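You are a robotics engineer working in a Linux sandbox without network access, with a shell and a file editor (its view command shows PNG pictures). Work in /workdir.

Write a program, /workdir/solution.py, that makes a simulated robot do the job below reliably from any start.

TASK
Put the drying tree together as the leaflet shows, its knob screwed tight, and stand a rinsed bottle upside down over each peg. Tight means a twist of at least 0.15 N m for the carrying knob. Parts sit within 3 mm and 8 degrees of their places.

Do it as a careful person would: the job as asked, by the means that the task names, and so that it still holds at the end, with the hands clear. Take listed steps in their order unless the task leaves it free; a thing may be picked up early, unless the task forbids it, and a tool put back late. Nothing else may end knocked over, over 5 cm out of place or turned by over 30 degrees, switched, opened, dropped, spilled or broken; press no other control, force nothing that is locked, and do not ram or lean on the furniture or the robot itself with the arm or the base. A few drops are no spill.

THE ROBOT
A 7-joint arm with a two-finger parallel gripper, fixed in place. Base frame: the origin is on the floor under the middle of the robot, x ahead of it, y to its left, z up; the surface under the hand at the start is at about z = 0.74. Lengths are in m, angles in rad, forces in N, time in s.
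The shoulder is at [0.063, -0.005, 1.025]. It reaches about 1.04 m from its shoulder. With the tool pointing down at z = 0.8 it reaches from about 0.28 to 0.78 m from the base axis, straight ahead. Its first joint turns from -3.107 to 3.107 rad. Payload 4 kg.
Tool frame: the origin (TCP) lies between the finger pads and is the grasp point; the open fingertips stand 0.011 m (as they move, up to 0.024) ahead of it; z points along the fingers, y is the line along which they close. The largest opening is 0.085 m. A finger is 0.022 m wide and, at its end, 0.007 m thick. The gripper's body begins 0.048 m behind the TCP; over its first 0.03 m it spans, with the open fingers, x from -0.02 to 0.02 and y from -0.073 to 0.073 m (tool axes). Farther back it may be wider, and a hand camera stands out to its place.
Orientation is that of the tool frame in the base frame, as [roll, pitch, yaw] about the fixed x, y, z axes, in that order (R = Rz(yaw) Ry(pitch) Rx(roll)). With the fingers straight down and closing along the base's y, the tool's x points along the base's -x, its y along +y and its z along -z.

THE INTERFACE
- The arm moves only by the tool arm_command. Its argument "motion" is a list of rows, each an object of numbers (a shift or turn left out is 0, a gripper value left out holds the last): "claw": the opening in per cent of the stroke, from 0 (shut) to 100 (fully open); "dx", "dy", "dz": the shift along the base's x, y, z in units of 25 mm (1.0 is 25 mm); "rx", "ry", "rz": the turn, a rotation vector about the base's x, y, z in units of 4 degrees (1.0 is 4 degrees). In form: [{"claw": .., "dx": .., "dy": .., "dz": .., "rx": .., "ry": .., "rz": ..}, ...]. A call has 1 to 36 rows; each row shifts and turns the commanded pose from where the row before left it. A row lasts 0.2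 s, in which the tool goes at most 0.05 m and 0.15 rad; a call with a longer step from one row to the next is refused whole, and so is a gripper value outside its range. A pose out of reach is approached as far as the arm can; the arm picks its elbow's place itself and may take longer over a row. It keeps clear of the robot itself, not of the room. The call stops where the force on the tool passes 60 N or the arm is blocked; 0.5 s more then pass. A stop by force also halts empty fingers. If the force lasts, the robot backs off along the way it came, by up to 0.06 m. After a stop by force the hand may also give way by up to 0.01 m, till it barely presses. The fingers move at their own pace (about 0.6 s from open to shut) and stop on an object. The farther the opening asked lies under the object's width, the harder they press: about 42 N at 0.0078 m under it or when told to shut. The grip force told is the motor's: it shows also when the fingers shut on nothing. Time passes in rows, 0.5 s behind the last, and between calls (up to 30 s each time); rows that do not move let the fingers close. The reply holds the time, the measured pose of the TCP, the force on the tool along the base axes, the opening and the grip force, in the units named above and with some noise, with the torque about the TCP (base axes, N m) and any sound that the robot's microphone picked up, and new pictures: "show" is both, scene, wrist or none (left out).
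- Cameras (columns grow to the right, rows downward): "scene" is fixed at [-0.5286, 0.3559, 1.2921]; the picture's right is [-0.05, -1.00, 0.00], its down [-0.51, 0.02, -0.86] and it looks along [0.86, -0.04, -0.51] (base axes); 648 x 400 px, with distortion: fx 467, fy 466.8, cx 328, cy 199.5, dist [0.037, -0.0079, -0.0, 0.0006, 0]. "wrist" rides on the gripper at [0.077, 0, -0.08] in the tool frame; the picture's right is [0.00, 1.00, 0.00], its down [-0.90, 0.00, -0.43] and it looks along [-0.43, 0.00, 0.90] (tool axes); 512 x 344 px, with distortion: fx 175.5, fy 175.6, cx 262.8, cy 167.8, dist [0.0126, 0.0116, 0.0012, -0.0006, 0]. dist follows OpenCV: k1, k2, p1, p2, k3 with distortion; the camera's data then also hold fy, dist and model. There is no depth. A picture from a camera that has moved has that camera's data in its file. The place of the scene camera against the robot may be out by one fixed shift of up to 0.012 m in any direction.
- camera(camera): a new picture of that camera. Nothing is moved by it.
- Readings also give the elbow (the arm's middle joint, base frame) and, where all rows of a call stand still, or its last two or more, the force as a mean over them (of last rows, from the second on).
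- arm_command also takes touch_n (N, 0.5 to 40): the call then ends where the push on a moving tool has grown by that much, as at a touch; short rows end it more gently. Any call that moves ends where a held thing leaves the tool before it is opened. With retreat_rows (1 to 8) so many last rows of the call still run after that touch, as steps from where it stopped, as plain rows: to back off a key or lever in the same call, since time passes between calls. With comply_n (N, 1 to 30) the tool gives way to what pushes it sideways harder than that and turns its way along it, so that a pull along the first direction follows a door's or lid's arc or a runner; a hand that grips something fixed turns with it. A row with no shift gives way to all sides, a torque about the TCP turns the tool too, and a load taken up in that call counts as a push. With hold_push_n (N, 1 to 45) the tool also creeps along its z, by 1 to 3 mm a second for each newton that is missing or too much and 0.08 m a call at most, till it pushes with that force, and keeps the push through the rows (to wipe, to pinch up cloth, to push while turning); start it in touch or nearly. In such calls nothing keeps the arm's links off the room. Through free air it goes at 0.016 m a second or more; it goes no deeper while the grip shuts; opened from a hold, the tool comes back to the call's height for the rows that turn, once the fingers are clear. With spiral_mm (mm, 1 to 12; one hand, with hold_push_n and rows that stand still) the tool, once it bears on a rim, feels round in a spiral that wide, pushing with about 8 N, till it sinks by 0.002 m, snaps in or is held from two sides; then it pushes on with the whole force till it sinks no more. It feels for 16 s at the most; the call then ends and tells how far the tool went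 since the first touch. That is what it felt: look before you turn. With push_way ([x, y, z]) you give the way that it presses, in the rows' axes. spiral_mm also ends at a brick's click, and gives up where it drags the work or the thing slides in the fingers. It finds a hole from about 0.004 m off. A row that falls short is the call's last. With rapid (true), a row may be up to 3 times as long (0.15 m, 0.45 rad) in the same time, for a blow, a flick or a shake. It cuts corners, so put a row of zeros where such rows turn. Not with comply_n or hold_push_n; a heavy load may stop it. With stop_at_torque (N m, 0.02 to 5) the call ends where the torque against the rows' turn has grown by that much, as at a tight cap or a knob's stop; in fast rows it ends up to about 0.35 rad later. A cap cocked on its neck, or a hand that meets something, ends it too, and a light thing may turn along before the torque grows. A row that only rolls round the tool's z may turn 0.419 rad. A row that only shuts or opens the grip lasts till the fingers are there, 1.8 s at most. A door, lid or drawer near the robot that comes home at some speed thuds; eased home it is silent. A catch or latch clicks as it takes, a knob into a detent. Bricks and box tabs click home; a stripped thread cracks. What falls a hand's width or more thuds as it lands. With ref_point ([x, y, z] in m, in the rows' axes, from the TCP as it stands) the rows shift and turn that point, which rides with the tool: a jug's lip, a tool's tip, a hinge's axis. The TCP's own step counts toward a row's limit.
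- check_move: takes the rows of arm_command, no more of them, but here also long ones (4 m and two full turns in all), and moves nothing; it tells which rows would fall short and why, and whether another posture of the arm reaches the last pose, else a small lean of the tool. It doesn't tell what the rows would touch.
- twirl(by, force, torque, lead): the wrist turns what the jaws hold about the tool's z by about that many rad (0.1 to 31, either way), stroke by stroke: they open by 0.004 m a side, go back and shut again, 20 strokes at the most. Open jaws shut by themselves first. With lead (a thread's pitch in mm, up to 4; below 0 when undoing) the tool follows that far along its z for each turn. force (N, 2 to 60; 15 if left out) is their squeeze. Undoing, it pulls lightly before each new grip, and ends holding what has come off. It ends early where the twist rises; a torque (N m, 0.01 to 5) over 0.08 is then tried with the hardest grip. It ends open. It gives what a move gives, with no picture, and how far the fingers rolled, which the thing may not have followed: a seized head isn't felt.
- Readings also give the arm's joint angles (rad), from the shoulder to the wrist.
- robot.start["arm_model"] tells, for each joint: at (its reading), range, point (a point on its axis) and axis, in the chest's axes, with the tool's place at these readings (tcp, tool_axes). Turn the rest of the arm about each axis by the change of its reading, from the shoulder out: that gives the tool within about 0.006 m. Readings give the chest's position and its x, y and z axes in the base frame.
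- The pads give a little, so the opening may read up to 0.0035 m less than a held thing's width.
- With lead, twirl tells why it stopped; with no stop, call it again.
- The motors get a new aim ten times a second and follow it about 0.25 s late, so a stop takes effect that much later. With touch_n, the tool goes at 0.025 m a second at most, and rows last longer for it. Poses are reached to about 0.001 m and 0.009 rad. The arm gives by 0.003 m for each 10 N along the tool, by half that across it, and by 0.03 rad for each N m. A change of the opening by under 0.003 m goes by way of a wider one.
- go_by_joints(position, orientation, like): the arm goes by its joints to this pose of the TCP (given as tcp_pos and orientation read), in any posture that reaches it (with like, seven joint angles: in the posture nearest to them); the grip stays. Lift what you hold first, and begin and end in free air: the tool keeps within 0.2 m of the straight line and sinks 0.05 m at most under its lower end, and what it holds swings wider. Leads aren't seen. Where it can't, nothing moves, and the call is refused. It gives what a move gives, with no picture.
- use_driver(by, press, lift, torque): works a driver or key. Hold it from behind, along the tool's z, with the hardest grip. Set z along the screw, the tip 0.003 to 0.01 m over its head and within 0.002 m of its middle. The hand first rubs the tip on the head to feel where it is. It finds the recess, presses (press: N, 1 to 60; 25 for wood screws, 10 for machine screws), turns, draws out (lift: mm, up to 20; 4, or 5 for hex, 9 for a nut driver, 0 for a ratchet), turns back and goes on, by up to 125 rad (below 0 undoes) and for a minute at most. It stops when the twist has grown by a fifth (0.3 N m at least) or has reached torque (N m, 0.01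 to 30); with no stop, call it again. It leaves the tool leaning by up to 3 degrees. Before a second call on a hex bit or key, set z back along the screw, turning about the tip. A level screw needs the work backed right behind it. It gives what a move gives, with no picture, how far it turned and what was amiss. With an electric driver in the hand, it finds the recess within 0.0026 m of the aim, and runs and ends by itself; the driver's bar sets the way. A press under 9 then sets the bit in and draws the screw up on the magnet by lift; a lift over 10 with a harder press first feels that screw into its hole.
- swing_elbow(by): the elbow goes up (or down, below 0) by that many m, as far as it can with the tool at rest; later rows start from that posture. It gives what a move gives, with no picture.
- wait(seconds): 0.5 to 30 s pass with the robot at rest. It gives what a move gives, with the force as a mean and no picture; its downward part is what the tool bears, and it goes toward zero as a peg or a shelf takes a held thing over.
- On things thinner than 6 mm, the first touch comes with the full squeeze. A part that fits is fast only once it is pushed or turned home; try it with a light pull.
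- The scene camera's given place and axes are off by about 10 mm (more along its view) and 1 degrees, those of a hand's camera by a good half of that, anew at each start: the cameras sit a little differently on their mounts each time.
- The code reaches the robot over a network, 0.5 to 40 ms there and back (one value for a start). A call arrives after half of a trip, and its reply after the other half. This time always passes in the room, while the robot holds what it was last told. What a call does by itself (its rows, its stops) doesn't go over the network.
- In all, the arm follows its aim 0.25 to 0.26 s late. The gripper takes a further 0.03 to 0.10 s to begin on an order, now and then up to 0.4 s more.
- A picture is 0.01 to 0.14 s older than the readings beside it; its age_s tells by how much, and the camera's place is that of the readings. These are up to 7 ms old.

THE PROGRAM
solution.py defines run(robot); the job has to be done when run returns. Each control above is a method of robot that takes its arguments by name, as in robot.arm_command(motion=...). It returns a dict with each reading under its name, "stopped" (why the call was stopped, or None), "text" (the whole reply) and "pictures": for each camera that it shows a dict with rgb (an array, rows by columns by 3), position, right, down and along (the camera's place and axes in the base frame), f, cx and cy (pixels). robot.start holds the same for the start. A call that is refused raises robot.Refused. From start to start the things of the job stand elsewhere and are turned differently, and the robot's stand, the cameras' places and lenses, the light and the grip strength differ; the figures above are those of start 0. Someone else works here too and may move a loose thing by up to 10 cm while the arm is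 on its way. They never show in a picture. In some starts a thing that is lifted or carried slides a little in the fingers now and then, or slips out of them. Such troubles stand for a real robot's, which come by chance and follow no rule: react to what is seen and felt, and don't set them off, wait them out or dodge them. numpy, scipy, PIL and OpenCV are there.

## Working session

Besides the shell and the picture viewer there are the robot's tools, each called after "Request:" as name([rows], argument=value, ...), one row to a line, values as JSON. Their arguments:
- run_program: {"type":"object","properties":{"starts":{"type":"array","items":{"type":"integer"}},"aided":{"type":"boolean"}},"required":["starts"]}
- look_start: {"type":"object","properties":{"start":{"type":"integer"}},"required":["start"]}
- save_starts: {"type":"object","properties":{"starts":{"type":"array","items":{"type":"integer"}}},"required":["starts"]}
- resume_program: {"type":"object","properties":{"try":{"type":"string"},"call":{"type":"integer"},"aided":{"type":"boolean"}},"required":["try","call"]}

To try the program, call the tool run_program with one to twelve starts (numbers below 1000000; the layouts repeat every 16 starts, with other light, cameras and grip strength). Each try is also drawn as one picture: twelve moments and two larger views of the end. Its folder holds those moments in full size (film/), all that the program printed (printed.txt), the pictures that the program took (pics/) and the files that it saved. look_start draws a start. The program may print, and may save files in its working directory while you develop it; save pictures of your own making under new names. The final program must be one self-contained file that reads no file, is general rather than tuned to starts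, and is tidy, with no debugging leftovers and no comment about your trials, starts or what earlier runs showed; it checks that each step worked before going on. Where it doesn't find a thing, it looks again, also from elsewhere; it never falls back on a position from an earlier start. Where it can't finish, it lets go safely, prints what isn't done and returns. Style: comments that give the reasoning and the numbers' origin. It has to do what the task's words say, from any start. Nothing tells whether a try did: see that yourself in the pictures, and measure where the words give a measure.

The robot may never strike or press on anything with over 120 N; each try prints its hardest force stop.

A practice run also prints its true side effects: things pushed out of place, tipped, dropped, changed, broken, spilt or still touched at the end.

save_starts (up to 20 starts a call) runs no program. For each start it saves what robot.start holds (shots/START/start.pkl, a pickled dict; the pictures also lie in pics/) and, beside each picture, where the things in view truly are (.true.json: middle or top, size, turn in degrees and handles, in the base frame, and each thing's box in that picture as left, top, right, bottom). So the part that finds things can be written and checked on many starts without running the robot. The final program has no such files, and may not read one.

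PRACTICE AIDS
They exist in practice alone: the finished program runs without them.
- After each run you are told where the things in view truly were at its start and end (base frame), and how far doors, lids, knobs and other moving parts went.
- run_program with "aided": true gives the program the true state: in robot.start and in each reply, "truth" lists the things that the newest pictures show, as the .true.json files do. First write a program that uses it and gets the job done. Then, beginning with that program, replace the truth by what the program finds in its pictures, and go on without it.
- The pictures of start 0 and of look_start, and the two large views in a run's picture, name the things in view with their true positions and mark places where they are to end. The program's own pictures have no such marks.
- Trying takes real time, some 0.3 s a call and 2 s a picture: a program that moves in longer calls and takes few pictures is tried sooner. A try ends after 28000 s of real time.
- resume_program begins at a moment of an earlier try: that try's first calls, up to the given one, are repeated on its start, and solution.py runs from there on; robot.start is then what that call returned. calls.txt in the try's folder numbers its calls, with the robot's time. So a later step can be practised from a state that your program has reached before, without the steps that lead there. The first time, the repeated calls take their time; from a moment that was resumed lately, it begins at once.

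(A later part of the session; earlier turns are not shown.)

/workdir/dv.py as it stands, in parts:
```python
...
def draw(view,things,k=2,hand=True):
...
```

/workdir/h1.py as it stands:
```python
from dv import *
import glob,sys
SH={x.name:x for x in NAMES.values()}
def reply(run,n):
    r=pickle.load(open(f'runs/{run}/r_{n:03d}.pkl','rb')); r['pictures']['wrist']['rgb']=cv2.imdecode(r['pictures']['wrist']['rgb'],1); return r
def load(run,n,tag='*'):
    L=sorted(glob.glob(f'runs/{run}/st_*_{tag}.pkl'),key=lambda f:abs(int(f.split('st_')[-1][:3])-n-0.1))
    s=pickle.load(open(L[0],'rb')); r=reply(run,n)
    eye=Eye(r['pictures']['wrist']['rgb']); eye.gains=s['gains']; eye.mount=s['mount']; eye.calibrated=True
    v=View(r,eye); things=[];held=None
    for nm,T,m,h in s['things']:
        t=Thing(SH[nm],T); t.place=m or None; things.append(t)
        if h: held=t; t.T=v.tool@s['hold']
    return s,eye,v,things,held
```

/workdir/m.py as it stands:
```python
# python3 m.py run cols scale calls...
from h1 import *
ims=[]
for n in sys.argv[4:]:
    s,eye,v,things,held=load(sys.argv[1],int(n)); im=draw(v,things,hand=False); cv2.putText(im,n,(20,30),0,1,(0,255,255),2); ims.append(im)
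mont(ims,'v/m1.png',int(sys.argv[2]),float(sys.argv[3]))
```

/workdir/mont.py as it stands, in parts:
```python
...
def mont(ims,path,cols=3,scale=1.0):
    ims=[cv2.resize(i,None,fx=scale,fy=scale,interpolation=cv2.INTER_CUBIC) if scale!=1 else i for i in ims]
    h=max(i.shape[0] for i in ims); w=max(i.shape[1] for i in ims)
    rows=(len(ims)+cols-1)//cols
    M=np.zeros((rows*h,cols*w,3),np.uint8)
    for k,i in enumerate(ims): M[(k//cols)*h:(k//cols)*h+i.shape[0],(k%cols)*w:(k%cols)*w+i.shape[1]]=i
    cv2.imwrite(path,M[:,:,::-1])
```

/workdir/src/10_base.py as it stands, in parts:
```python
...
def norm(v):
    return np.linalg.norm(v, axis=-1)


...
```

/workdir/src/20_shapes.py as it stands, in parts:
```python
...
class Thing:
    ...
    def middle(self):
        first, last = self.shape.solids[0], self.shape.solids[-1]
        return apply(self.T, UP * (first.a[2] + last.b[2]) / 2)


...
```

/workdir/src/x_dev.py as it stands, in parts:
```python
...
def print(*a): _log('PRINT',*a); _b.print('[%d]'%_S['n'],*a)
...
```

Request:
run_program(starts=[1,2,3,4], aided=true)

```text
start 1: the program ran to its end; ended at 1165 s after 506 calls; force stops 0; side effects: none; picture: runs/010_start1/film.png
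truly, at the start (base frame, m): drip dish middle [0.443, 0.279, 0.821], turned -51.0 degrees; large peg star middle [0.283, 0.683, 0.771], turned -132.0 degrees; spacer sleeve middle [0.67, 0.18, 0.775], turned 142.0 degrees; small peg star middle [0.429, 0.576, 0.771], turned -131.0 degrees; rinsed bottle middle [0.128, 0.565, 0.764], turned -44.0 degrees; rinsed bottle middle [0.171, 0.524, 0.764], turned -44.0 degrees; rinsed bottle middle [0.215, 0.483, 0.764], turned -44.0 degrees; rinsed bottle middle [0.258, 0.441, 0.764], turned -44.0 degrees; rinsed bottle middle [0.55, 0.101, 0.764], turned -44.0 degrees; rinsed bottle middle [0.593, 0.059, 0.764], turned -44.0 degrees; rinsed bottle middle [0.636, 0.017, 0.764], turned -44.0 degrees; rinsed bottle middle [0.679, -0.025, 0.764], turned -44.0 degrees; carrying knob middle [0.756, 0.052, 0.774], turned 53.0 degrees; bottle tray middle [0.193, 0.503, 0.747], turned -44.0 degrees
truly, at the end (base frame, m): drip dish middle [0.443, 0.279, 0.821], turned -51.0 degrees; large peg star middle [0.443, 0.279, 0.793], turned -143.0 degrees; spacer sleeve middle [0.443, 0.279, 0.827], turned 128.0 degrees; small peg star middle [0.443, 0.279, 0.893], turned -143.0 degrees; rinsed bottle middle [0.455, 0.364, 0.825], turned -127.0 degrees; rinsed bottle middle [0.359, 0.291, 0.825], turned -129.0 degrees; rinsed bottle middle [0.416, 0.314, 0.925], turned -96.0 degrees; rinsed bottle middle [0.471, 0.242, 0.925], turned 23.0 degrees; rinsed bottle middle [0.478, 0.305, 0.925], turned -22.0 degrees; rinsed bottle middle [0.408, 0.253, 0.925], turned 8.0 degrees; rinsed bottle middle [0.431, 0.192, 0.825], turned 8.0 degrees; carrying knob middle [0.443, 0.279, 0.921], turned 87.0 degrees; bottle tray middle [0.193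, 0.503, 0.747], turned -44.0 degrees
[214] Trouble: the bottle caught 4 mm over its seat
[226] Trouble: the bottle caught 4 mm over its seat
[238] Trouble: the bottle caught 4 mm over its seat
[269] Trouble: the bottle caught 4 mm over its seat
[280] Trouble: the bottle caught 3 mm over its seat
[292] Trouble: the bottle caught 3 mm over its seat
real 1238s, sim 1165s, 506 calls
[506] The tree and all its bottles are up.

start 2: the program ran to its end; ended at 1376 s after 598 calls; force stops 0; side effects: none; picture: runs/010_start2/film.png
truly, at the start (base frame, m): drip dish middle [0.402, 0.081, 0.821], turned 174.0 degrees; large peg star middle [0.577, 0.461, 0.771], turned 156.0 degrees; spacer sleeve middle [0.581, 0.059, 0.775], turned -7.0 degrees; small peg star middle [0.619, 0.241, 0.771], turned 162.0 degrees; rinsed bottle middle [0.371, 0.469, 0.764], turned -87.0 degrees; rinsed bottle middle [0.375, 0.409, 0.764], turned -87.0 degrees; rinsed bottle middle [0.377, 0.349, 0.764], turned -87.0 degrees; rinsed bottle middle [0.38, 0.289, 0.764], turned -87.0 degrees; rinsed bottle middle [0.376, -0.157, 0.764], turned -72.0 degrees; rinsed bottle middle [0.394, -0.214, 0.764], turned -72.0 degrees; rinsed bottle middle [0.413, -0.271, 0.764], turned -72.0 degrees; rinsed bottle middle [0.431, -0.328, 0.764], turned -72.0 degrees; carrying knob middle [0.678, 0.12, 0.774], turned 165.0 degrees; drying tree leaflet middle [0.641, -0.205, 0.873], turned -90.0 degrees; bottle tray middle [0.404, -0.243, 0.747], turned -72.0 degrees
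truly, at the end (base frame, m): drip dish middle [0.402, 0.081, 0.821], turned 174.0 degrees; large peg star middle [0.402, 0.081, 0.793], turned 174.0 degrees; spacer sleeve middle [0.402, 0.081, 0.827], turned -5.0 degrees; small peg star middle [0.402, 0.081, 0.893], turned 173.0 degrees; rinsed bottle middle [0.336, 0.026, 0.825], turned 4.0 degrees; rinsed bottle middle [0.468, 0.136, 0.825], turned -170.0 degrees; rinsed bottle middle [0.457, 0.015, 0.825], turned 0.0 degrees; rinsed bottle middle [0.445, 0.076, 0.925], turned 24.0 degrees; rinsed bottle middle [0.407, 0.126, 0.925], turned -158.0 degrees; rinsed bottle middle [0.397, 0.039, 0.925], turned -44.0 degrees; rinsed bottle middle [0.357, 0.087, 0.925], turned -158.0 degrees; rinsed bottle middle [0.348, 0.147, 0.825], turned -144.0 degrees; carrying knob middle [0.402, 0.081, 0.921], turned 128.0 degrees; drying tree leaflet middle [0.641, -0.205, 0.873], turned -90.0 degrees; bottle tray middle [0.404, -0.244, 0.747], turned -72.0 degrees
[248] Trouble: the bottle caught 3 mm over its seat
[260] Trouble: the bottle caught 3 mm over its seat
[338] Trouble: the dish is no longer where it was
[341] A look is left out: go_by_joints was refused: it found no way there; nothing moved
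[360] Trouble: the drip dish was not found
[381] Trouble: the dish is no longer where it was
[384] A look is left out: go_by_joints was refused: it found no way there; nothing moved
[405] Trouble: the drip dish was not found
[427] Trouble: the dish is no longer where it was
[430] A look is left out: go_by_joints was refused: it found no way there; nothing moved
[452] Trouble: the drip dish was not found
[487] Trouble: the dish is no longer where it was
[490] A look is left out: go_by_joints was refused: it found no way there; nothing moved
[512] Trouble: the drip dish was not found
real 1655s, sim 1376s, 598 calls
[598] The tree and all its bottles are up.

start 3: the program ran to its end; ended at 276 s after 102 calls; force stops 0; side effects: none; picture: runs/010_start3/film.png
truly, at the start (base frame, m): drip dish middle [0.302, 0.338, 0.821], turned -44.0 degrees; large peg star middle [0.225, 0.753, 0.771], turned 129.0 degrees; spacer sleeve middle [0.475, 0.295, 0.775], turned -66.0 degrees; small peg star middle [0.377, 0.608, 0.771], turned -82.0 degrees; rinsed bottle middle [0.042, 0.59, 0.764], turned -46.0 degrees; rinsed bottle middle [0.084, 0.547, 0.764], turned -46.0 degrees; rinsed bottle middle [0.125, 0.503, 0.764], turned -46.0 degrees; rinsed bottle middle [0.167, 0.46, 0.764], turned -46.0 degrees; rinsed bottle middle [0.434, 0.193, 0.764], turned -47.0 degrees; rinsed bottle middle [0.474, 0.149, 0.764], turned -47.0 degrees; rinsed bottle middle [0.515, 0.105, 0.764], turned -47.0 degrees; rinsed bottle middle [0.556, 0.061, 0.764], turned -47.0 degrees; carrying knob middle [0.425, 0.48, 0.774], turned -155.0 degrees; bottle tray middle [0.495, 0.127, 0.747], turned -47.0 degrees; bottle tray middle [0.104, 0.525, 0.747],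 turned -46.0 degrees; drying tree leaflet middle [0.659, 0.308, 0.873], turned -45.0 degrees
truly, at the end (base frame, m): drip dish middle [0.302, 0.338, 0.821], turned -44.0 degrees; large peg star middle [0.225, 0.753, 0.771], turned 129.0 degrees; spacer sleeve middle [0.475, 0.295, 0.775], turned -66.0 degrees; small peg star middle [0.377, 0.608, 0.771], turned -82.0 degrees; rinsed bottle middle [0.042, 0.59, 0.764], turned -46.0 degrees; rinsed bottle middle [0.084, 0.547, 0.764], turned -46.0 degrees; rinsed bottle middle [0.125, 0.503, 0.764], turned -46.0 degrees; rinsed bottle middle [0.167, 0.46, 0.764], turned -46.0 degrees; rinsed bottle middle [0.434, 0.193, 0.764], turned -47.0 degrees; rinsed bottle middle [0.474, 0.149, 0.764], turned -47.0 degrees; rinsed bottle middle [0.515, 0.105, 0.764], turned -47.0 degrees; rinsed bottle middle [0.556, 0.061, 0.764], turned -47.0 degrees; carrying knob middle [0.425, 0.48, 0.774], turned -155.0 degrees; bottle tray middle [0.495, 0.127, 0.747], turned -47.0 degrees; bottle tray middle [0.104, 0.525, 0.747], turned -46.0 degrees; drying tree leaflet middle [0.659, 0.308, 0.873], turned -45.0 degrees
[27] A look is left out: no free pose within reach
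[101] Stopped: the drip dish was not found
real 212s, sim 276s, 102 calls
[102] Not done: 1 x large peg star not in place; 1 x small peg star not in place; 8 x bottle not in place; 1 x carrying knob not in place; 1 x spacer sleeve not in place; knob not tight

start 4: the program ran to its end; ended at 649 s after 259 calls; force stops 0; side effects: dt bottle is still touched; picture: runs/010_start4/film.png
truly, at the start (base frame, m): drip dish middle [0.4, 0.373, 0.821], turned -45.0 degrees; large peg star middle [0.289, 0.784, 0.771], turned -26.0 degrees; spacer sleeve middle [0.54, 0.507, 0.775], turned 125.0 degrees; small peg star middle [0.485, 0.629, 0.771], turned -2.0 degrees; rinsed bottle middle [0.114, 0.638, 0.764], turned -55.0 degrees; rinsed bottle middle [0.148, 0.589, 0.764], turned -55.0 degrees; rinsed bottle middle [0.183, 0.539, 0.764], turned -55.0 degrees; rinsed bottle middle [0.217, 0.49, 0.764], turned -55.0 degrees; rinsed bottle middle [0.528, 0.254, 0.764], turned -49.0 degrees; rinsed bottle middle [0.567, 0.208, 0.764], turned -49.0 degrees; rinsed bottle middle [0.607, 0.163, 0.764], turned -49.0 degrees; rinsed bottle middle [0.646, 0.117, 0.764], turned -49.0 degrees; carrying knob middle [0.744, 0.1, 0.774], turned -139.0 degrees; bottle tray middle [0.166, 0.564, 0.747], turned -55.0 degrees
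truly, at the end (base frame, m): drip dish middle [0.4, 0.373, 0.821], turned -45.0 degrees; large peg star middle [0.4, 0.373, 0.793], turned -135.0 degrees; spacer sleeve middle [0.399, 0.373, 0.827], turned 136.0 degrees; small peg star middle [0.4, 0.373, 0.893], turned -45.0 degrees; rinsed bottle middle [0.399, 0.459, 0.825], turned -118.0 degrees; rinsed bottle middle [0.399, 0.288, 0.825], turned 13.0 degrees; rinsed bottle middle [0.183, 0.539, 0.764], turned -55.0 degrees; rinsed bottle middle [0.217, 0.49, 0.764], turned -55.0 degrees; rinsed bottle middle [0.529, 0.254, 0.764], turned -49.0 degrees; rinsed bottle middle [0.568, 0.208, 0.764], turned -49.0 degrees; rinsed bottle middle [0.314, 0.373, 0.915], turned -123.0 degrees; rinsed bottle middle [0.486, 0.373, 0.825], turned 31.0 degrees; carrying knob middle [0.4, 0.373, 0.921], turned -159.0 degrees; bottle tray middle [0.166, 0.564, 0.747], turned -55.0 degrees; bottle tray middle [0.587, 0.185, 0.747], turned -49.0 degrees
[238] Trouble: the bottle caught 32 mm over its seat
[248] Trouble: the bottle caught 30 mm over its seat
[259] Trouble: the bottle caught 16 mm over its seat
[259] Trouble: no free pose within reach
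[259] Trouble: no free pose within reach
[259] Trouble: no free pose within reach
[259] Trouble: no free pose within reach
[259] Trouble: no free pose within reach
[259] Trouble: no free pose within reach
[259] Trouble: no free pose within reach
[259] Stopped: given up after 10 attempts
[259] Trouble: no free pose within reach
[259] Trouble: no free pose within reach
[259] Trouble: no free pose within reach
[259] Trouble: no free pose within reach
[259] Trouble: no free pose within reach
[259] Trouble: no free pose within reach
[259] Trouble: no free pose within reach
[259] Trouble: no free pose within reach
[259] Trouble: no free pose within reach
[259] Trouble: no free pose within reach
[259] Stopped: given up after 10 attempts
real 697s, sim 649s, 259 calls
[259] Not done: 5 x bottle not in place; hand not empty
```

```bash
cd /workdir && grep -n -e HELD -e PUT -e PRINT runs/010_start1/log.txt | cut -c1-150 | sed -n '17,62p'; echo; sed -n '/^  204 /,/^  215 /p' runs/010_start1/log.txt | cut -c1-190
```

```text
198:PUT at [-60.8 -60.8   7. ] slant 80 camz -0.99
204:  HELD bottle [-1.  -0.1 -0.8] lean 0.7/179 181/0.96 change [ 0.5 -0.1 -0.5  0.1 -0.5 -0.4] 
208:  HELD bottle [-0.6 -0.4 -0.4] lean 0.3/180 182/0.95 change [ 0.1  0.1 -0.1  0.   0.1 -0. ] 
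217:  HELD bottle [-1.2  0.1 -0.2] lean 0.4/180 137/0.91 change [-0.6  0.2  0.6 -0.  -0.1  0.1] 
236:PUT at [60.8 60.8  7. ] slant 70 camz -0.94
241:  HELD bottle [-0.2  0.4 -0.5] lean 0.4/179 172/0.98 change [ 0.6 -0.6 -0.9  0.2  0.2 -0.4] 
245:  HELD bottle [-0.7  0.9 -0.6] lean 0.5/180 172/0.96 change [-0.3 -0.2 -0.1  0.  -0.  -0. ] 
254:  HELD bottle [ 0.3  0.1 -0.1] lean 0.2/180 141/0.99 change [-0.6  0.4  0.9 -0.  -0.3  0.1] 
272:PUT at [-60.8  60.8   7. ] slant 80 camz -0.99
278:  HELD bottle [-0.5  0.4  0.4] lean 0.6/178 174/0.91 change [ 0.6  0.8 -1.5 -0.  -0.4  0.2] 
282:  HELD bottle [-0.3  0.3 -0.2] lean 0.1/178 163/0.99 change [ 0.3 -0.3 -0.2  0.   0.1 -0.1] 
291:  HELD bottle [0.2 0.2 1.3] lean 0.1/178 97/0.90 change [-1.   0.1  0.6 -0.   0.2  0.1] 
294:PRINT Trouble: the bottle caught 4 mm over its seat
295:PUT at [-60.8  60.8   7. ] slant 80 camz -0.98
298:  HELD bottle [-1.2  0.4 -0. ] lean 0.3/178 170/0.96 change [ 0.7  0.  -0.6  0.  -0.2 -0.1] 
302:  HELD bottle [-0.8  0.7  0.2] lean 0.2/178 160/0.98 change [ 0.3 -0.4  0.   0.   0.  -0.1] 
311:  HELD bottle [-0.5 -0.1  1.2] lean 0.3/178 97/0.94 change [-1.   0.3  0.7 -0.   0.1  0.1] 
314:PRINT Trouble: the bottle caught 4 mm over its seat
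315:PUT at [-60.8  60.8   7. ] slant 80 camz -0.98
318:  HELD bottle [-1.1  0.5  0.1] lean 0.3/178 173/0.92 change [ 0.9  0.3 -0.8  0.  -0.1 -0. ] 
322:  HELD bottle [-1.2  0.9 -0.2] lean 0.2/178 162/0.98 change [ 0.1 -0.2 -0.  -0.  -0.   0. ] 
331:  HELD bottle [0.3 0.7 1.3] lean 0.3/178 100/0.92 change [-1.  -0.2  0.5 -0.   0.1  0. ] 
334:PRINT Trouble: the bottle caught 4 mm over its seat
353:PUT at [-60.8  60.8   7. ] slant 70 camz -0.94
359:  HELD bottle [-0.4 -0.1  0.3] lean 0.3/178 159/0.98 change [ 0.1 -0.8 -0.2  0.2 -0.1 -0.5] 
363:  HELD bottle [-0.4  0.6  0.6] lean 0.3/178 149/0.98 change [ 0.   0.  -0.1 -0.  -0.   0. ] 
372:  HELD bottle [ 0.5 -0.   1.1] lean 0.3/178 95/0.99 change [-0.4  0.2  0.6 -0.  -0.1  0.1] 
375:PRINT Trouble: the bottle caught 4 mm over its seat
376:PUT at [-60.8  60.8   7. ] slant 70 camz -0.94
379:  HELD bottle [-0.3  0.6  0.1] lean 0.4/178 130/0.98 change [ 0.7 -0.2 -1.   0.1  0.2 -0.2] 
383:  HELD bottle [-0.1  0.6 -0. ] lean 0.2/178 124/0.94 change [-0.4  0.2  0.1 -0.  -0.1  0. ] 
391:  HELD bottle [-0.2 -0.1  0.6] lean 0.5/178 92/0.93 change [ 0.1  0.   0.7 -0.1  0.   0.2] 
394:PRINT Trouble: the bottle caught 3 mm over its seat
395:PUT at [-60.8  60.8   7. ] slant 70 camz -0.94
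398:  HELD bottle [0.1 1.  0.2] lean 0.3/178 132/1.00 change [ 0.3  0.2 -1.   0.   0.2 -0.1] 
402:  HELD bottle [-0.1  1.  -0.2] lean 0.2/178 127/0.94 change [ 0.4  0.3 -0.  -0.   0.   0. ] 
411:  HELD bottle [ 0.1 -0.   0.9] lean 0.4/178 93/0.94 change [-0.8  0.4  0.5 -0.1 -0.2  0.3] 
414:PRINT Trouble: the bottle caught 3 mm over its seat
436:PUT at [-60.8  60.8   7. ] slant 80 camz -0.99
441:  HELD bottle [-0.6  1.   0.3] lean 0.3/179 132/0.97 change [-0.5  0.3 -0.9  0.  -0.4 -0. ] 
445:  HELD bottle [0.1 0.  0.3] lean 0.3/179 119/0.97 change [-0.4  0.1  0.4 -0.  -0.   0. ] 
454:  HELD bottle [-0.1  0.4  0. ] lean 0.3/179 96/0.98 change [ 0.3 -0.6 -0.3 -0.   0.   0.1] 
473:PUT at [ 60.8 -60.8   7. ] slant 70 camz -0.94
478:  HELD bottle [-0.7  0.4  0.2] lean 0.4/177 154/0.94 change [-0.1  0.2  0.8  0.1 -0.3 -0.2] 
482:  HELD bottle [-0.4 -0.4  0.3] lean 0.2/177 159/0.96 change [ 0.3  0.3 -0.2 -0.   0.1  0.1] 
491:  HELD bottle [-0.8  0.3  0.7] lean 0.2/177 126/0.92 change [-0.1 -0.2  0.   0.   0.  -0.1] 

  204 567s arm_c  pic  d [ 0.2 -0.2  0.3] z209.9 F [-0.1, 0.2, 0.4] w38.0 
  HELD bottle [-0.5  0.4  0.4] lean 0.6/178 174/0.91 change [ 0.6  0.8 -1.5 -0.  -0.4  0.2] 
  TREE drip d [-1.1  0.  -0.2] lean 0.0/0 yaw -2.3 50/1.00 large  [-0.6  0.5 -0.5] lean 0.3/0 yaw -0.8 9/1.00 small  [-1.2  0.3 -0.9] lean 0.6/0 yaw -0.7 120/0.98
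  205 569s arm_c   touch d [  3.   -2.9 -25.4] res [ 0.7 -1.1 -0.7 -0.1  0.  -0. ] z184.5 F [-0.2, 0.5, 0.4] w38.0 
  206 569s arm_c  pic  d [-0.1  0.2  0.2] z184.7 F [1.0, 0.4, 0.2] w38.0 
  HELD bottle [-0.3  0.3 -0.2] lean 0.1/178 163/0.99 change [ 0.3 -0.3 -0.2  0.   0.1 -0.1] 
  TREE drip d [-1.8  0.4 -0.2] lean 0.0/0 yaw -2.3 61/0.98 large  [-1.2  0.3 -0.4] lean 0.2/0 yaw -0.7 93/0.99 small  [-1.8  0.  -1.2] lean 0.8/0 yaw -1.3 137/0.82
  207 571s arm_c   touch d [ -0.5   1.3 -15.3] res [ 0.4  0.5  0.1 -0.1  0.1 -0. ] z169.4 F [0.0, -0.6, 0.4] w38.0 
  208 572s arm_c   touch d [-0.9  0.2 -7.4] res [-0.5  0.7 -0.3 -0.1  0.1 -0.1] z162.0 F [-0.2, -0.2, 0.3] w38.0 
  209 573s arm_c   touch d [  1.2  -0.4 -12.1] res [ 0.7  0.3  0.6 -0.1  0.1 -0.1] z149.9 F [-0.2, 0.9, -1.0] w38.0 
  210 575s arm_c   touch d [  0.   -0.8 -26.8] res [ 0.7 -0.5 -0.2 -0.1  0.1 -0.1] z123.1 F [0.5, 0.0, 0.0] w38.0 
  211 576s arm_c   touch d [-1.3  0.1 -0.8] res [-0.6 -0.4  3.  -0.1  0.1  0. ] z122.3 F [-0.6, 0.6, 0.4] w38.0 stopped in row 4: the force on the tool changed by as much as was asked; the c
  212 577s arm_c claw0   d [0.1 0.  0. ] z122.3 F [-0.9, 0.4, -0.9] w38.0 
  213 578s arm_c  pic  d [ 0.  -0.1  0. ] z122.3 F [-1.1, -0.3, 0.4] w38.0 
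  HELD bottle [0.2 0.2 1.3] lean 0.1/178 97/0.90 change [-1.   0.1  0.6 -0.   0.2  0.1] 
  TREE drip d [-0.6  0.1 -0.3] lean 0.0/0 yaw -2.3 114/0.61 large  [-0.2  0.1 -0.7] lean 0.5/0 yaw -0.6 189/0.89 small  [-0.8 -0.1 -0.9] lean 0.8/0 yaw -0.8 46/0.48
  214 580s arm_c    d [-1.1  0.5 87.8] res [-1.1  0.5  0.5  0.4 -0.2  0.1] z210.1 F [0.1, -0.5, 0.0] w38.0 
PRINT Trouble: the bottle caught 4 mm over its seat
PUT at [-60.8  60.8   7. ] slant 80 camz -0.98
  215 581s arm_c    d [ 2.6  0.2 -2.8] res [ 0.8 -0.  -1.2 -0.  -0.  -0.1] z207.3 F [-0.6, 0.3, 0.0] w38.0 
```

```bash
cd /workdir && python3 m.py 010_start1 2 0.75 205 207 213 268
```

```text
Traceback (most recent call last):
  File "/workdir/m.py", line 5, in <module>
    s,eye,v,things,held=load(sys.argv[1],int(n)); im=draw(v,things,hand=False); cv2.putText(im,n,(20,30),0,1,(0,255,255),2); ims.append(im)
                        ~~~~^^^^^^^^^^^^^^^^^^^^
  File "/workdir/h1.py", line 8, in load
    s=pickle.load(open(L[0],'rb')); r=reply(run,n)
                                      ~~~~~^^^^^^^
  File "/workdir/h1.py", line 5, in reply
    r=pickle.load(open(f'runs/{run}/r_{n:03d}.pkl','rb')); r['pictures']['wrist']['rgb']=cv2.imdecode(r['pictures']['wrist']['rgb'],1); return r
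                  ~~~~^^^^^^^^^^^^^^^^^^^^^^^^^^^^^^^^^^
FileNotFoundError: [Errno 2] No such file or directory: 'runs/010_start1/r_205.pkl'
```

View /workdir/v/m1.png

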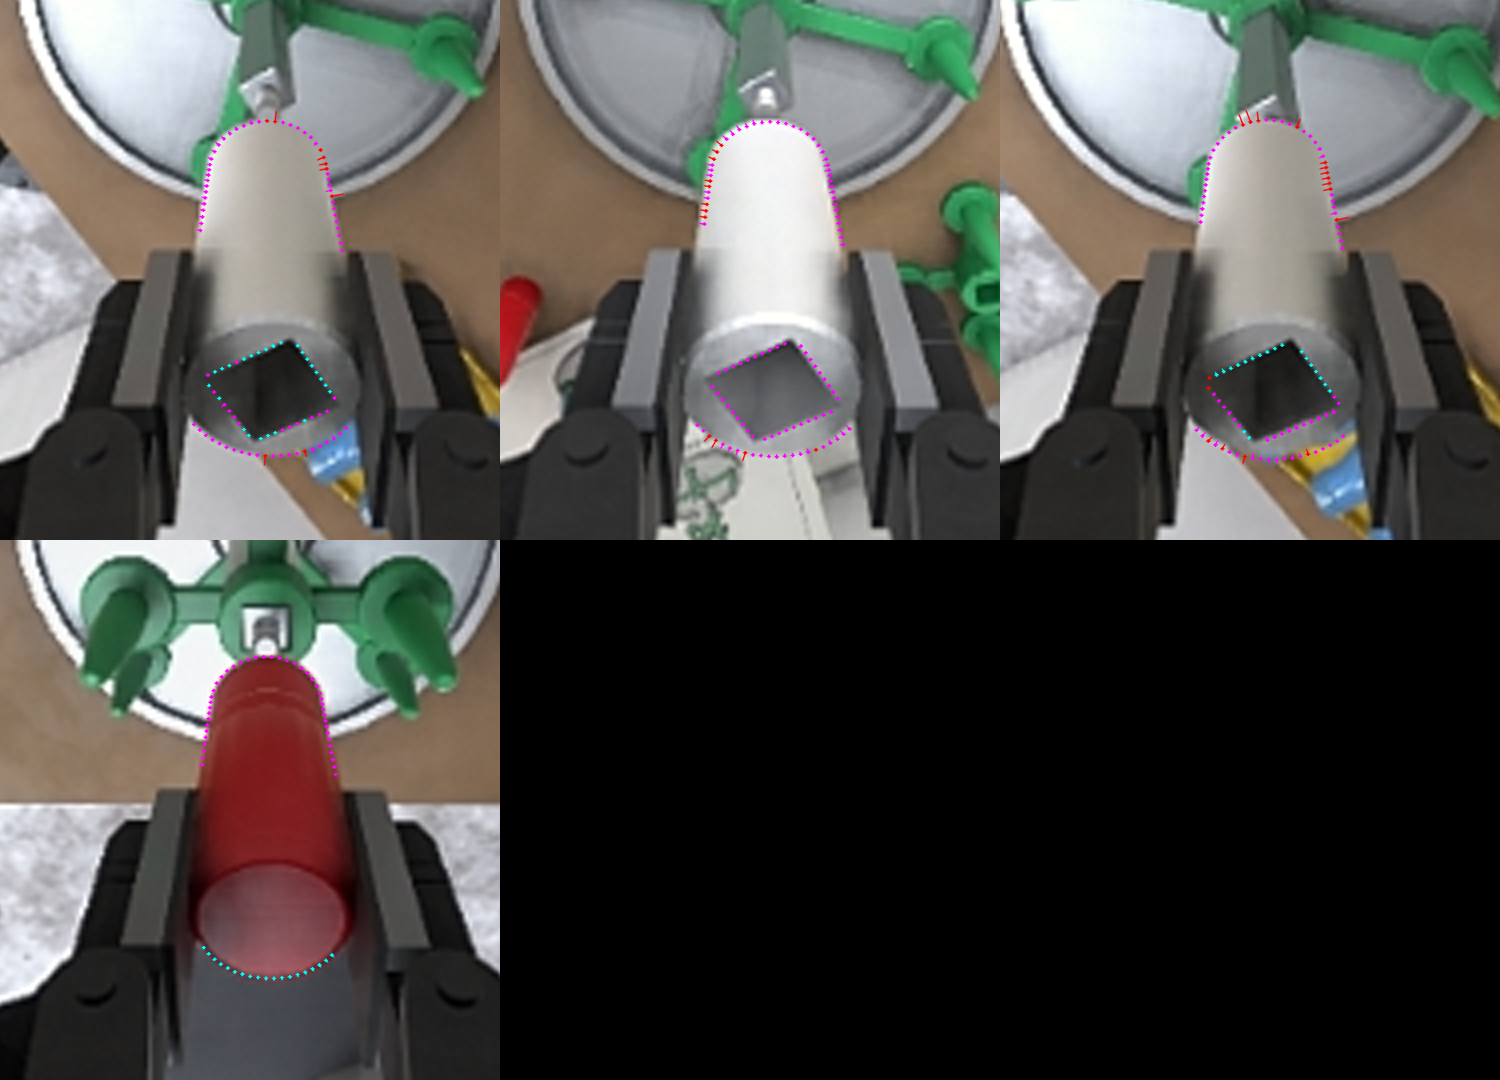

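```bash
cd /workdir && python3 m.py 010_start1 2 0.75 204 206 213 268
```

```text
(no output)
```

View /workdir/v/m1.png

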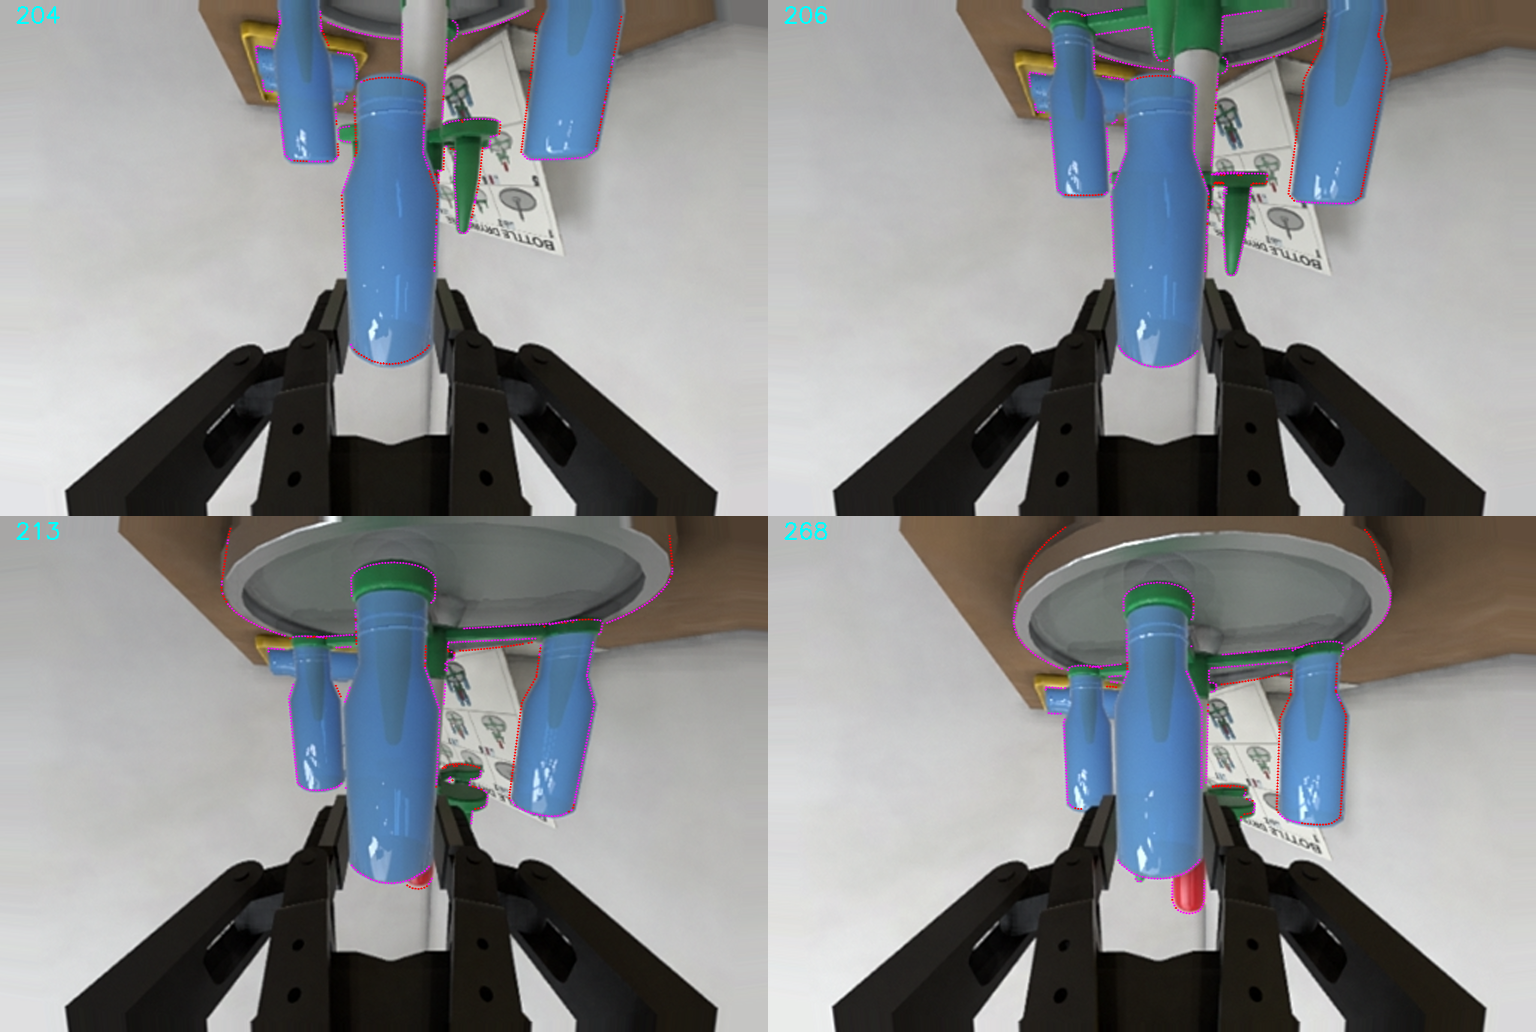

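```bash
cd /workdir && sed -n '/^  219 /,/^  259 /p' runs/010_start4/log.txt | cut -c1-175
```

```text
  219 590s go_by    d [ 117.1 -101.2  -50.1] q [0.25, 1.15, 0.04, 0.57, -0.18, 1.73, -2.64] z115.5 F [-0.2, -0.1, 1.0] w52.1 
  220 590s arm_c  pic  d [0.1 0.  0. ] z115.5 F [0.2, -0.3, -0.2] w52.1 
  TRACK bottle [-0.8 -0.9 -1. ] lean 90.9/90 134/0.99
  222 591s arm_c    d [-0.5  0.1  1.1] res [-0.4  0.2 -0.8  0.1  0.   0. ] z116.6 F [-0.5, -0.4, -0.5] w52.1 
  223 595s arm_c   touch d [ -0.1  -1.3 -77.9] res [-0.5 -1.1  1.3  0.1  0.   0. ] z38.7 F [0.2, -0.1, 1.3] w52.1 
  224 596s arm_c claw0   d [0.1 0.1 0.5] z39.2 F [0.4, 0.2, -0.5] w38.1 
  225 598s arm_c    d [ 0.   0.1 76.7] res [ 0.   0.1 -0.7  0.  -0.   0. ] z115.9 F [-0.1, 0.4, 0.2] w38.1 
PUT at [-60.8 -60.8   7. ] slant 80 camz -0.98
  226 603s go_by    d [-92.7 -23.  181.6] q [0.25, 0.73, 0.03, 0.86, -0.16, 1.84, -2.63] z297.5 F [-1.0, -1.1, 0.1] w38.1 
  227 608s go_by    d [-154.8   60.3  -40.3] q [0.97, 0.71, 0.02, 1.34, 0.5, 1.8, -1.12] z257.2 F [-0.5, -1.3, -0.3] w38.1 
  228 613s go_by    d [-93.9 130.4  72. ] q [1.68, 0.69, -0.03, 1.82, 1.16, 1.78, 0.39] z329.2 F [0.0, 0.4, 0.7] w38.1 
  229 614s go_by    d [   2.1   26.2 -120.6] q [1.69, 0.9, -0.01, 1.82, 1.15, 1.58, 0.39] z208.6 F [-0.2, 0.7, 0.4] w38.1 
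  230 615s arm_c  pic  d [ 0.3 -0.1  0.3] z208.9 F [0.0, -0.6, 0.1] w38.1 
  HELD bottle [ 1.2 -0.1 -0.6] lean 5.5/178 143/0.99 change [-0.5  0.3  5.8 -0.  -5.4  0.2] SLID
  TREE drip d [-0.9 -0.3 -0.1] lean 0.0/0 yaw 0.4 55/1.00 large  [-1.8 -0.4 -0.2] lean 0.6/0 yaw -0.1 6/1.00 small  [-1.5  0.4 -0.8] lean 0.5/0 yaw 0.4 161/0.90
  231 617s arm_c   touch d [  1.5   1.9 -23.7] res [-0.   0.6 -0.4  0.3  0.3  0.2] z185.2 F [0.3, -0.1, 0.4] w38.1 
  232 618s arm_c  pic  d [0.1 0.  0.2] z185.4 F [0.5, -0.5, -0.2] w38.1 
  HELD bottle [ 1.2 -0.3 -0.9] lean 0.6/176 112/1.00 change [ 0.2  0.1 -0.1 -0.   0.2  0.1] 
  TREE drip d [-1.   0.8 -0.2] lean 0.0/0 yaw 0.4 74/1.00 large  [-1.2  0.1 -0.1] lean 0.2/0 yaw 0.3 166/0.95 small  [-1.4  0.2 -0.9] lean 0.8/0 yaw -0.2 130/0.85
  233 619s arm_c   touch d [  0.   -1.3 -15.8] res [-0.3 -0.4 -0.4 -0.2 -0.1 -0.3] z169.6 F [0.1, -0.3, -0.3] w38.1 
  234 620s arm_c   touch d [ 0.6  0.4 -6.5] res [ 0.3 -0.   0.1 -0.2 -0.2  0.3] z163.1 F [0.0, 0.7, 0.6] w38.1 
  235 622s arm_c   touch d [  1.3   0.  -10.1] res [ 1.6 -0.   3.  -0.1 -0.2 -0. ] z153.0 F [2.0, -1.3, 0.5] w38.1 stopped in row 3: the force on the tool changed by as much a
  236 622s arm_c claw0   d [-0.4  0.4 -0.5] z152.5 F [3.2, -1.0, 1.1] w38.1 
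  237 623s arm_c  pic  d [ 0.  -0.1 -0.2] z152.3 F [2.9, -1.2, 0.9] w38.1 
  HELD bottle [ 1.1 -0.4 -0.5] lean 0.6/177 100/0.96 change [-0.2 -0.2 -0.2  0.  -0.  -0. ] 
  TREE drip d [-0.2  0.3 -0.2] lean 0.0/0 yaw 0.4 105/0.86 large  [ 0.  -0.5 -0.3] lean 0.1/0 yaw 0.2 199/0.88 small  [-0.7 -0.3 -0.1] lean 0.9/0 yaw 0.5 66/0.82
  238 625s arm_c    d [-1.4 -0.6 56.2] res [-1.4 -0.6 -0.1  0.3  0.6 -0. ] z208.5 F [0.0, -0.1, -0.6] w38.1 
PRINT Trouble: the bottle caught 32 mm over its seat
PUT at [-60.8 -60.8   7. ] slant 74 camz -0.96
  239 626s arm_c    d [1.5 0.  2.3] res [-0.1 -0.1  0.1 -0.1  0.   0.1] z210.8 F [-0.2, 1.5, 0.6] w38.1 
  240 626s arm_c  pic  d [-0.1  0.1  0. ] z210.8 F [0.4, -0.1, -0.7] w38.1 
  HELD bottle [ 0.9 -0.7 -1.2] lean 0.0/176 123/0.99 change [ 0.   0.2  0.1 -0.   0.   0. ] 
  TREE drip d [-1.   0.3 -0.2] lean 0.0/0 yaw 0.4 59/1.00 large  [-0.8 -0.5 -0.4] lean 0.1/0 yaw 0.3 61/0.98 small  [-1.5  0.3 -0.5] lean 1.0/0 yaw 0.3 140/0.91
  241 628s arm_c   touch d [ -0.1  -0.6 -24.5] res [ 0.6 -0.3  0.6 -0.   0.   0.1] z186.3 F [-0.2, 0.2, 0.6] w38.1 
  242 629s arm_c  pic  d [ 0.1 -0.1 -0.2] z186.1 F [-0.6, -0.2, -0.3] w38.1 
  HELD bottle [ 0.9 -0.2 -1.2] lean 0.1/176 112/0.98 change [ 0.3  0.2  0.   0.   0.  -0. ] 
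  TREE drip d [-1.4  1.  -0.2] lean 0.0/0 yaw 0.4 81/1.00 large  [-0.8 -0.1 -0.5] lean 0.0/0 yaw 0.1 158/0.99 small  [-1.6  0.5 -0.7] lean 1.3/0 yaw -0.0 141/0.91
  243 630s arm_c   touch d [ -1.1   1.2 -16.5] res [-0.4  0.3 -0.2  0.4 -0.1  0.1] z169.6 F [0.0, 0.6, -0.5] w38.1 
  244 631s arm_c   touch d [ 1.2 -0.1 -6.6] res [ 0.8  0.2  0.2 -0.1  0.  -0.3] z163.0 F [0.2, -0.2, -0.8] w38.1 
  245 633s arm_c   touch d [ -0.1  -0.2 -13.3] res [ 0.7  0.  -0.1 -0.2 -0.5  0.1] z149.7 F [1.9, 0.6, -0.4] w38.1 stopped in row 3: the force on the tool changed by as much a
  246 634s arm_c claw0   d [-0.2  0.3  0.2] z149.9 F [3.9, -1.0, 0.4] w38.1 
  247 634s arm_c  pic  d [0. 0. 0.] z149.9 F [2.8, -1.5, 0.3] w38.1 
  HELD bottle [ 1.1 -0.5 -1.2] lean 0.7/177 90/0.97 change [-0.1 -0.3  0.   0.   0.  -0. ] 
  TREE drip d [-0.2  0.2 -0.3] lean 0.0/0 yaw 0.4 109/0.84 large  [ 0.6 -0.9 -0.8] lean 0.1/0 yaw 0.1 198/0.88 small  [-0.6 -0.5 -0.1] lean 1.4/0 yaw 0.2 64/0.84
  248 636s arm_c    d [-2.  -0.7 61.3] res [-2.  -0.7  0.4  0.2  0.6  0.2] z211.2 F [0.2, -0.7, 0.4] w38.1 
PRINT Trouble: the bottle caught 30 mm over its seat
PUT at [-60.8 -60.8   7. ] slant 74 camz -0.96
  249 637s arm_c    d [ 3.5 -0.1 -0.2] res [ 0.6 -0.   0.6 -0.2 -0.1  0.1] z211.0 F [0.2, -0.2, 0.4] w38.1 
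  250 638s arm_c  pic  d [-0.2  0.1  0.1] z211.1 F [0.0, 0.1, 0.3] w38.1 
  HELD bottle [ 1.3 -0.8 -0.8] lean 0.2/177 122/1.00 change [-0.4  0.4  0.2 -0.  -0.1  0.1] 
  TREE drip d [-0.4  0.2 -0.3] lean 0.0/0 yaw 0.4 58/1.00 large  [ 0.4 -0.7 -1. ] lean 0.1/0 yaw 0.2 54/1.00 small  [-0.7  0.3 -0.3] lean 1.4/0 yaw 0.3 140/0.94
  251 640s arm_c   touch d [ -1.    0.  -26.8] res [-0.1  0.2 -0.9  0.   0.3  0. ] z184.3 F [-0.7, 0.8, -0.1] w38.1 
  252 640s arm_c  pic  d [ 0.1 -0.1  0.4] z184.7 F [-0.2, 0.8, -1.0] w38.1 
  HELD bottle [ 1.  -1.  -1.4] lean 0.3/176 108/1.00 change [ 0.1 -0.2  0.   0.  -0.  -0.1] 
  TREE drip d [-0.6  0.3 -0.3] lean 0.0/0 yaw 0.4 79/1.00 large  [ 0.4 -0.9 -0.9] lean 0.1/0 yaw 0.0 163/0.99 small  [-0.8  0.1 -0.3] lean 1.7/0 yaw -0.2 138/0.91
  253 642s arm_c   touch d [  1.2  -0.1 -15.6] res [ 1.  -0.2 -0.1  0.2 -0.2  0. ] z169.1 F [0.7, -1.3, 0.1] w38.1 
  254 643s arm_c   touch d [-1.9  0.3 -7.2] res [-0.9  0.1 -0.3  0.2 -0.1  0. ] z161.9 F [-0.1, -0.2, 0.3] w38.1 
  255 644s arm_c   touch d [  1.4  -0.4 -12.1] res [ 0.5 -0.3  0.6 -0.2 -0.2  0.1] z149.8 F [0.8, -0.4, -0.1] w38.1 
  256 645s arm_c   touch d [  0.6   0.6 -14.5] res [ 1.1  0.3 12.1 -0.2 -0.1  0. ] z135.3 F [0.3, 0.2, 0.4] w38.1 stopped in row 5: the force on the tool changed by as much as
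  257 646s arm_c claw0   d [ 0.1 -0.1  0.1] z135.4 F [2.0, 0.2, 0.0] w38.1 
  258 647s arm_c  pic  d [0. 0. 0.] z135.4 F [2.2, -0.6, -0.2] w38.1 
  HELD bottle [ 1.7 -0.7 -0.9] lean 0.2/176 106/0.94 change [ 0.3 -0.1  0.   0.   0.1 -0.1] 
  TREE drip d [-0.1  0.6 -0.4] lean 0.0/0 yaw 0.4 124/0.68 large  [ 0.5 -0.5 -0.9] lean 0.6/0 yaw 0.1 204/0.93 small  [-0.7 -0.  -0. ] lean 1.9/0 yaw 0.8 51/0.53
  259 649s arm_c    d [-1.   0.2 76.1] res [-1.   0.2  0.5  0.1  0.4 -0.4] z211.5 F [-0.1, -0.3, 0.5] w38.1 
```

View /workdir/runs/010_start4/film.png

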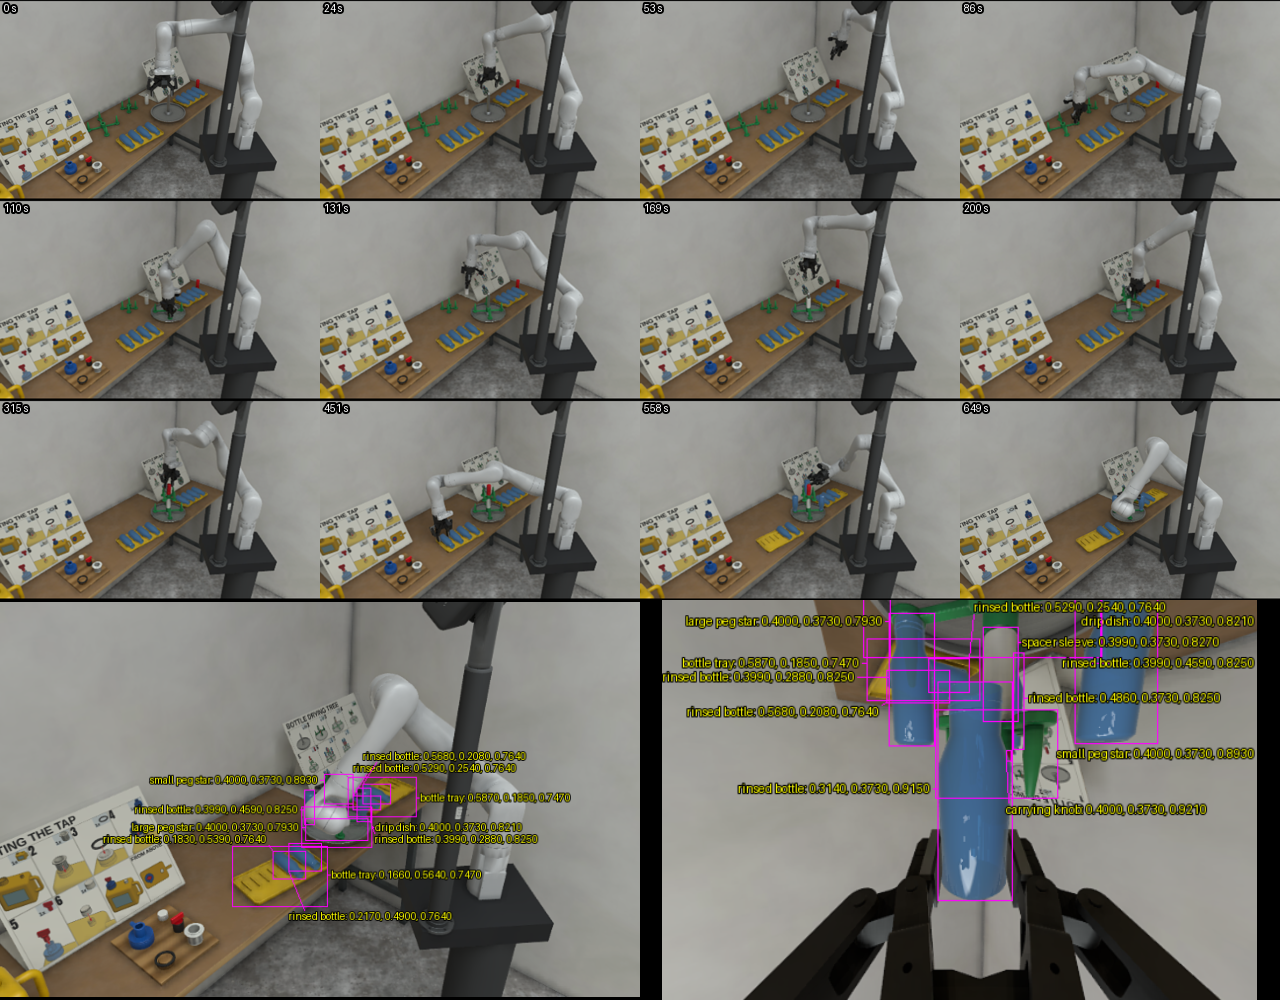

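```bash
cd /workdir && cat > h3.py <<'E'
from h1 import *
ims=[]
for run,n in (('010_start4',230),('010_start4',232),('010_start1',206)):
    s,eye,v,things,held=load(run,n,'held')
    r=reply(run,n)
    u=min([u for u in r['truth'] if u['name']=='rinsed bottle'],key=lambda u:norm(held.middle()-u['centre'])); print(u)
    im=draw(v,things,k=5,hand=False)[35*5:260*5,205*5:315*5]; ims.append(im)
mont(ims,'v/m1.png',3,0.9)
E
python3 h3.py
```

```text
{'name': 'rinsed bottle', 'centre': [0.313, 0.371, 0.914], 'size': [0.04, 0.04, 0.11], 'yaw': -123.0, 'tilt': 178, 'foot_top_z': [0.858, 0.97]}
{'name': 'rinsed bottle', 'centre': [0.311, 0.374, 0.889], 'size': [0.04, 0.04, 0.11], 'yaw': -123.0, 'tilt': 176, 'foot_top_z': [0.833, 0.946]}
{'name': 'rinsed bottle', 'centre': [0.358, 0.291, 0.888], 'size': [0.04, 0.04, 0.11], 'yaw': -130.0, 'tilt': 178, 'foot_top_z': [0.832, 0.944]}
```

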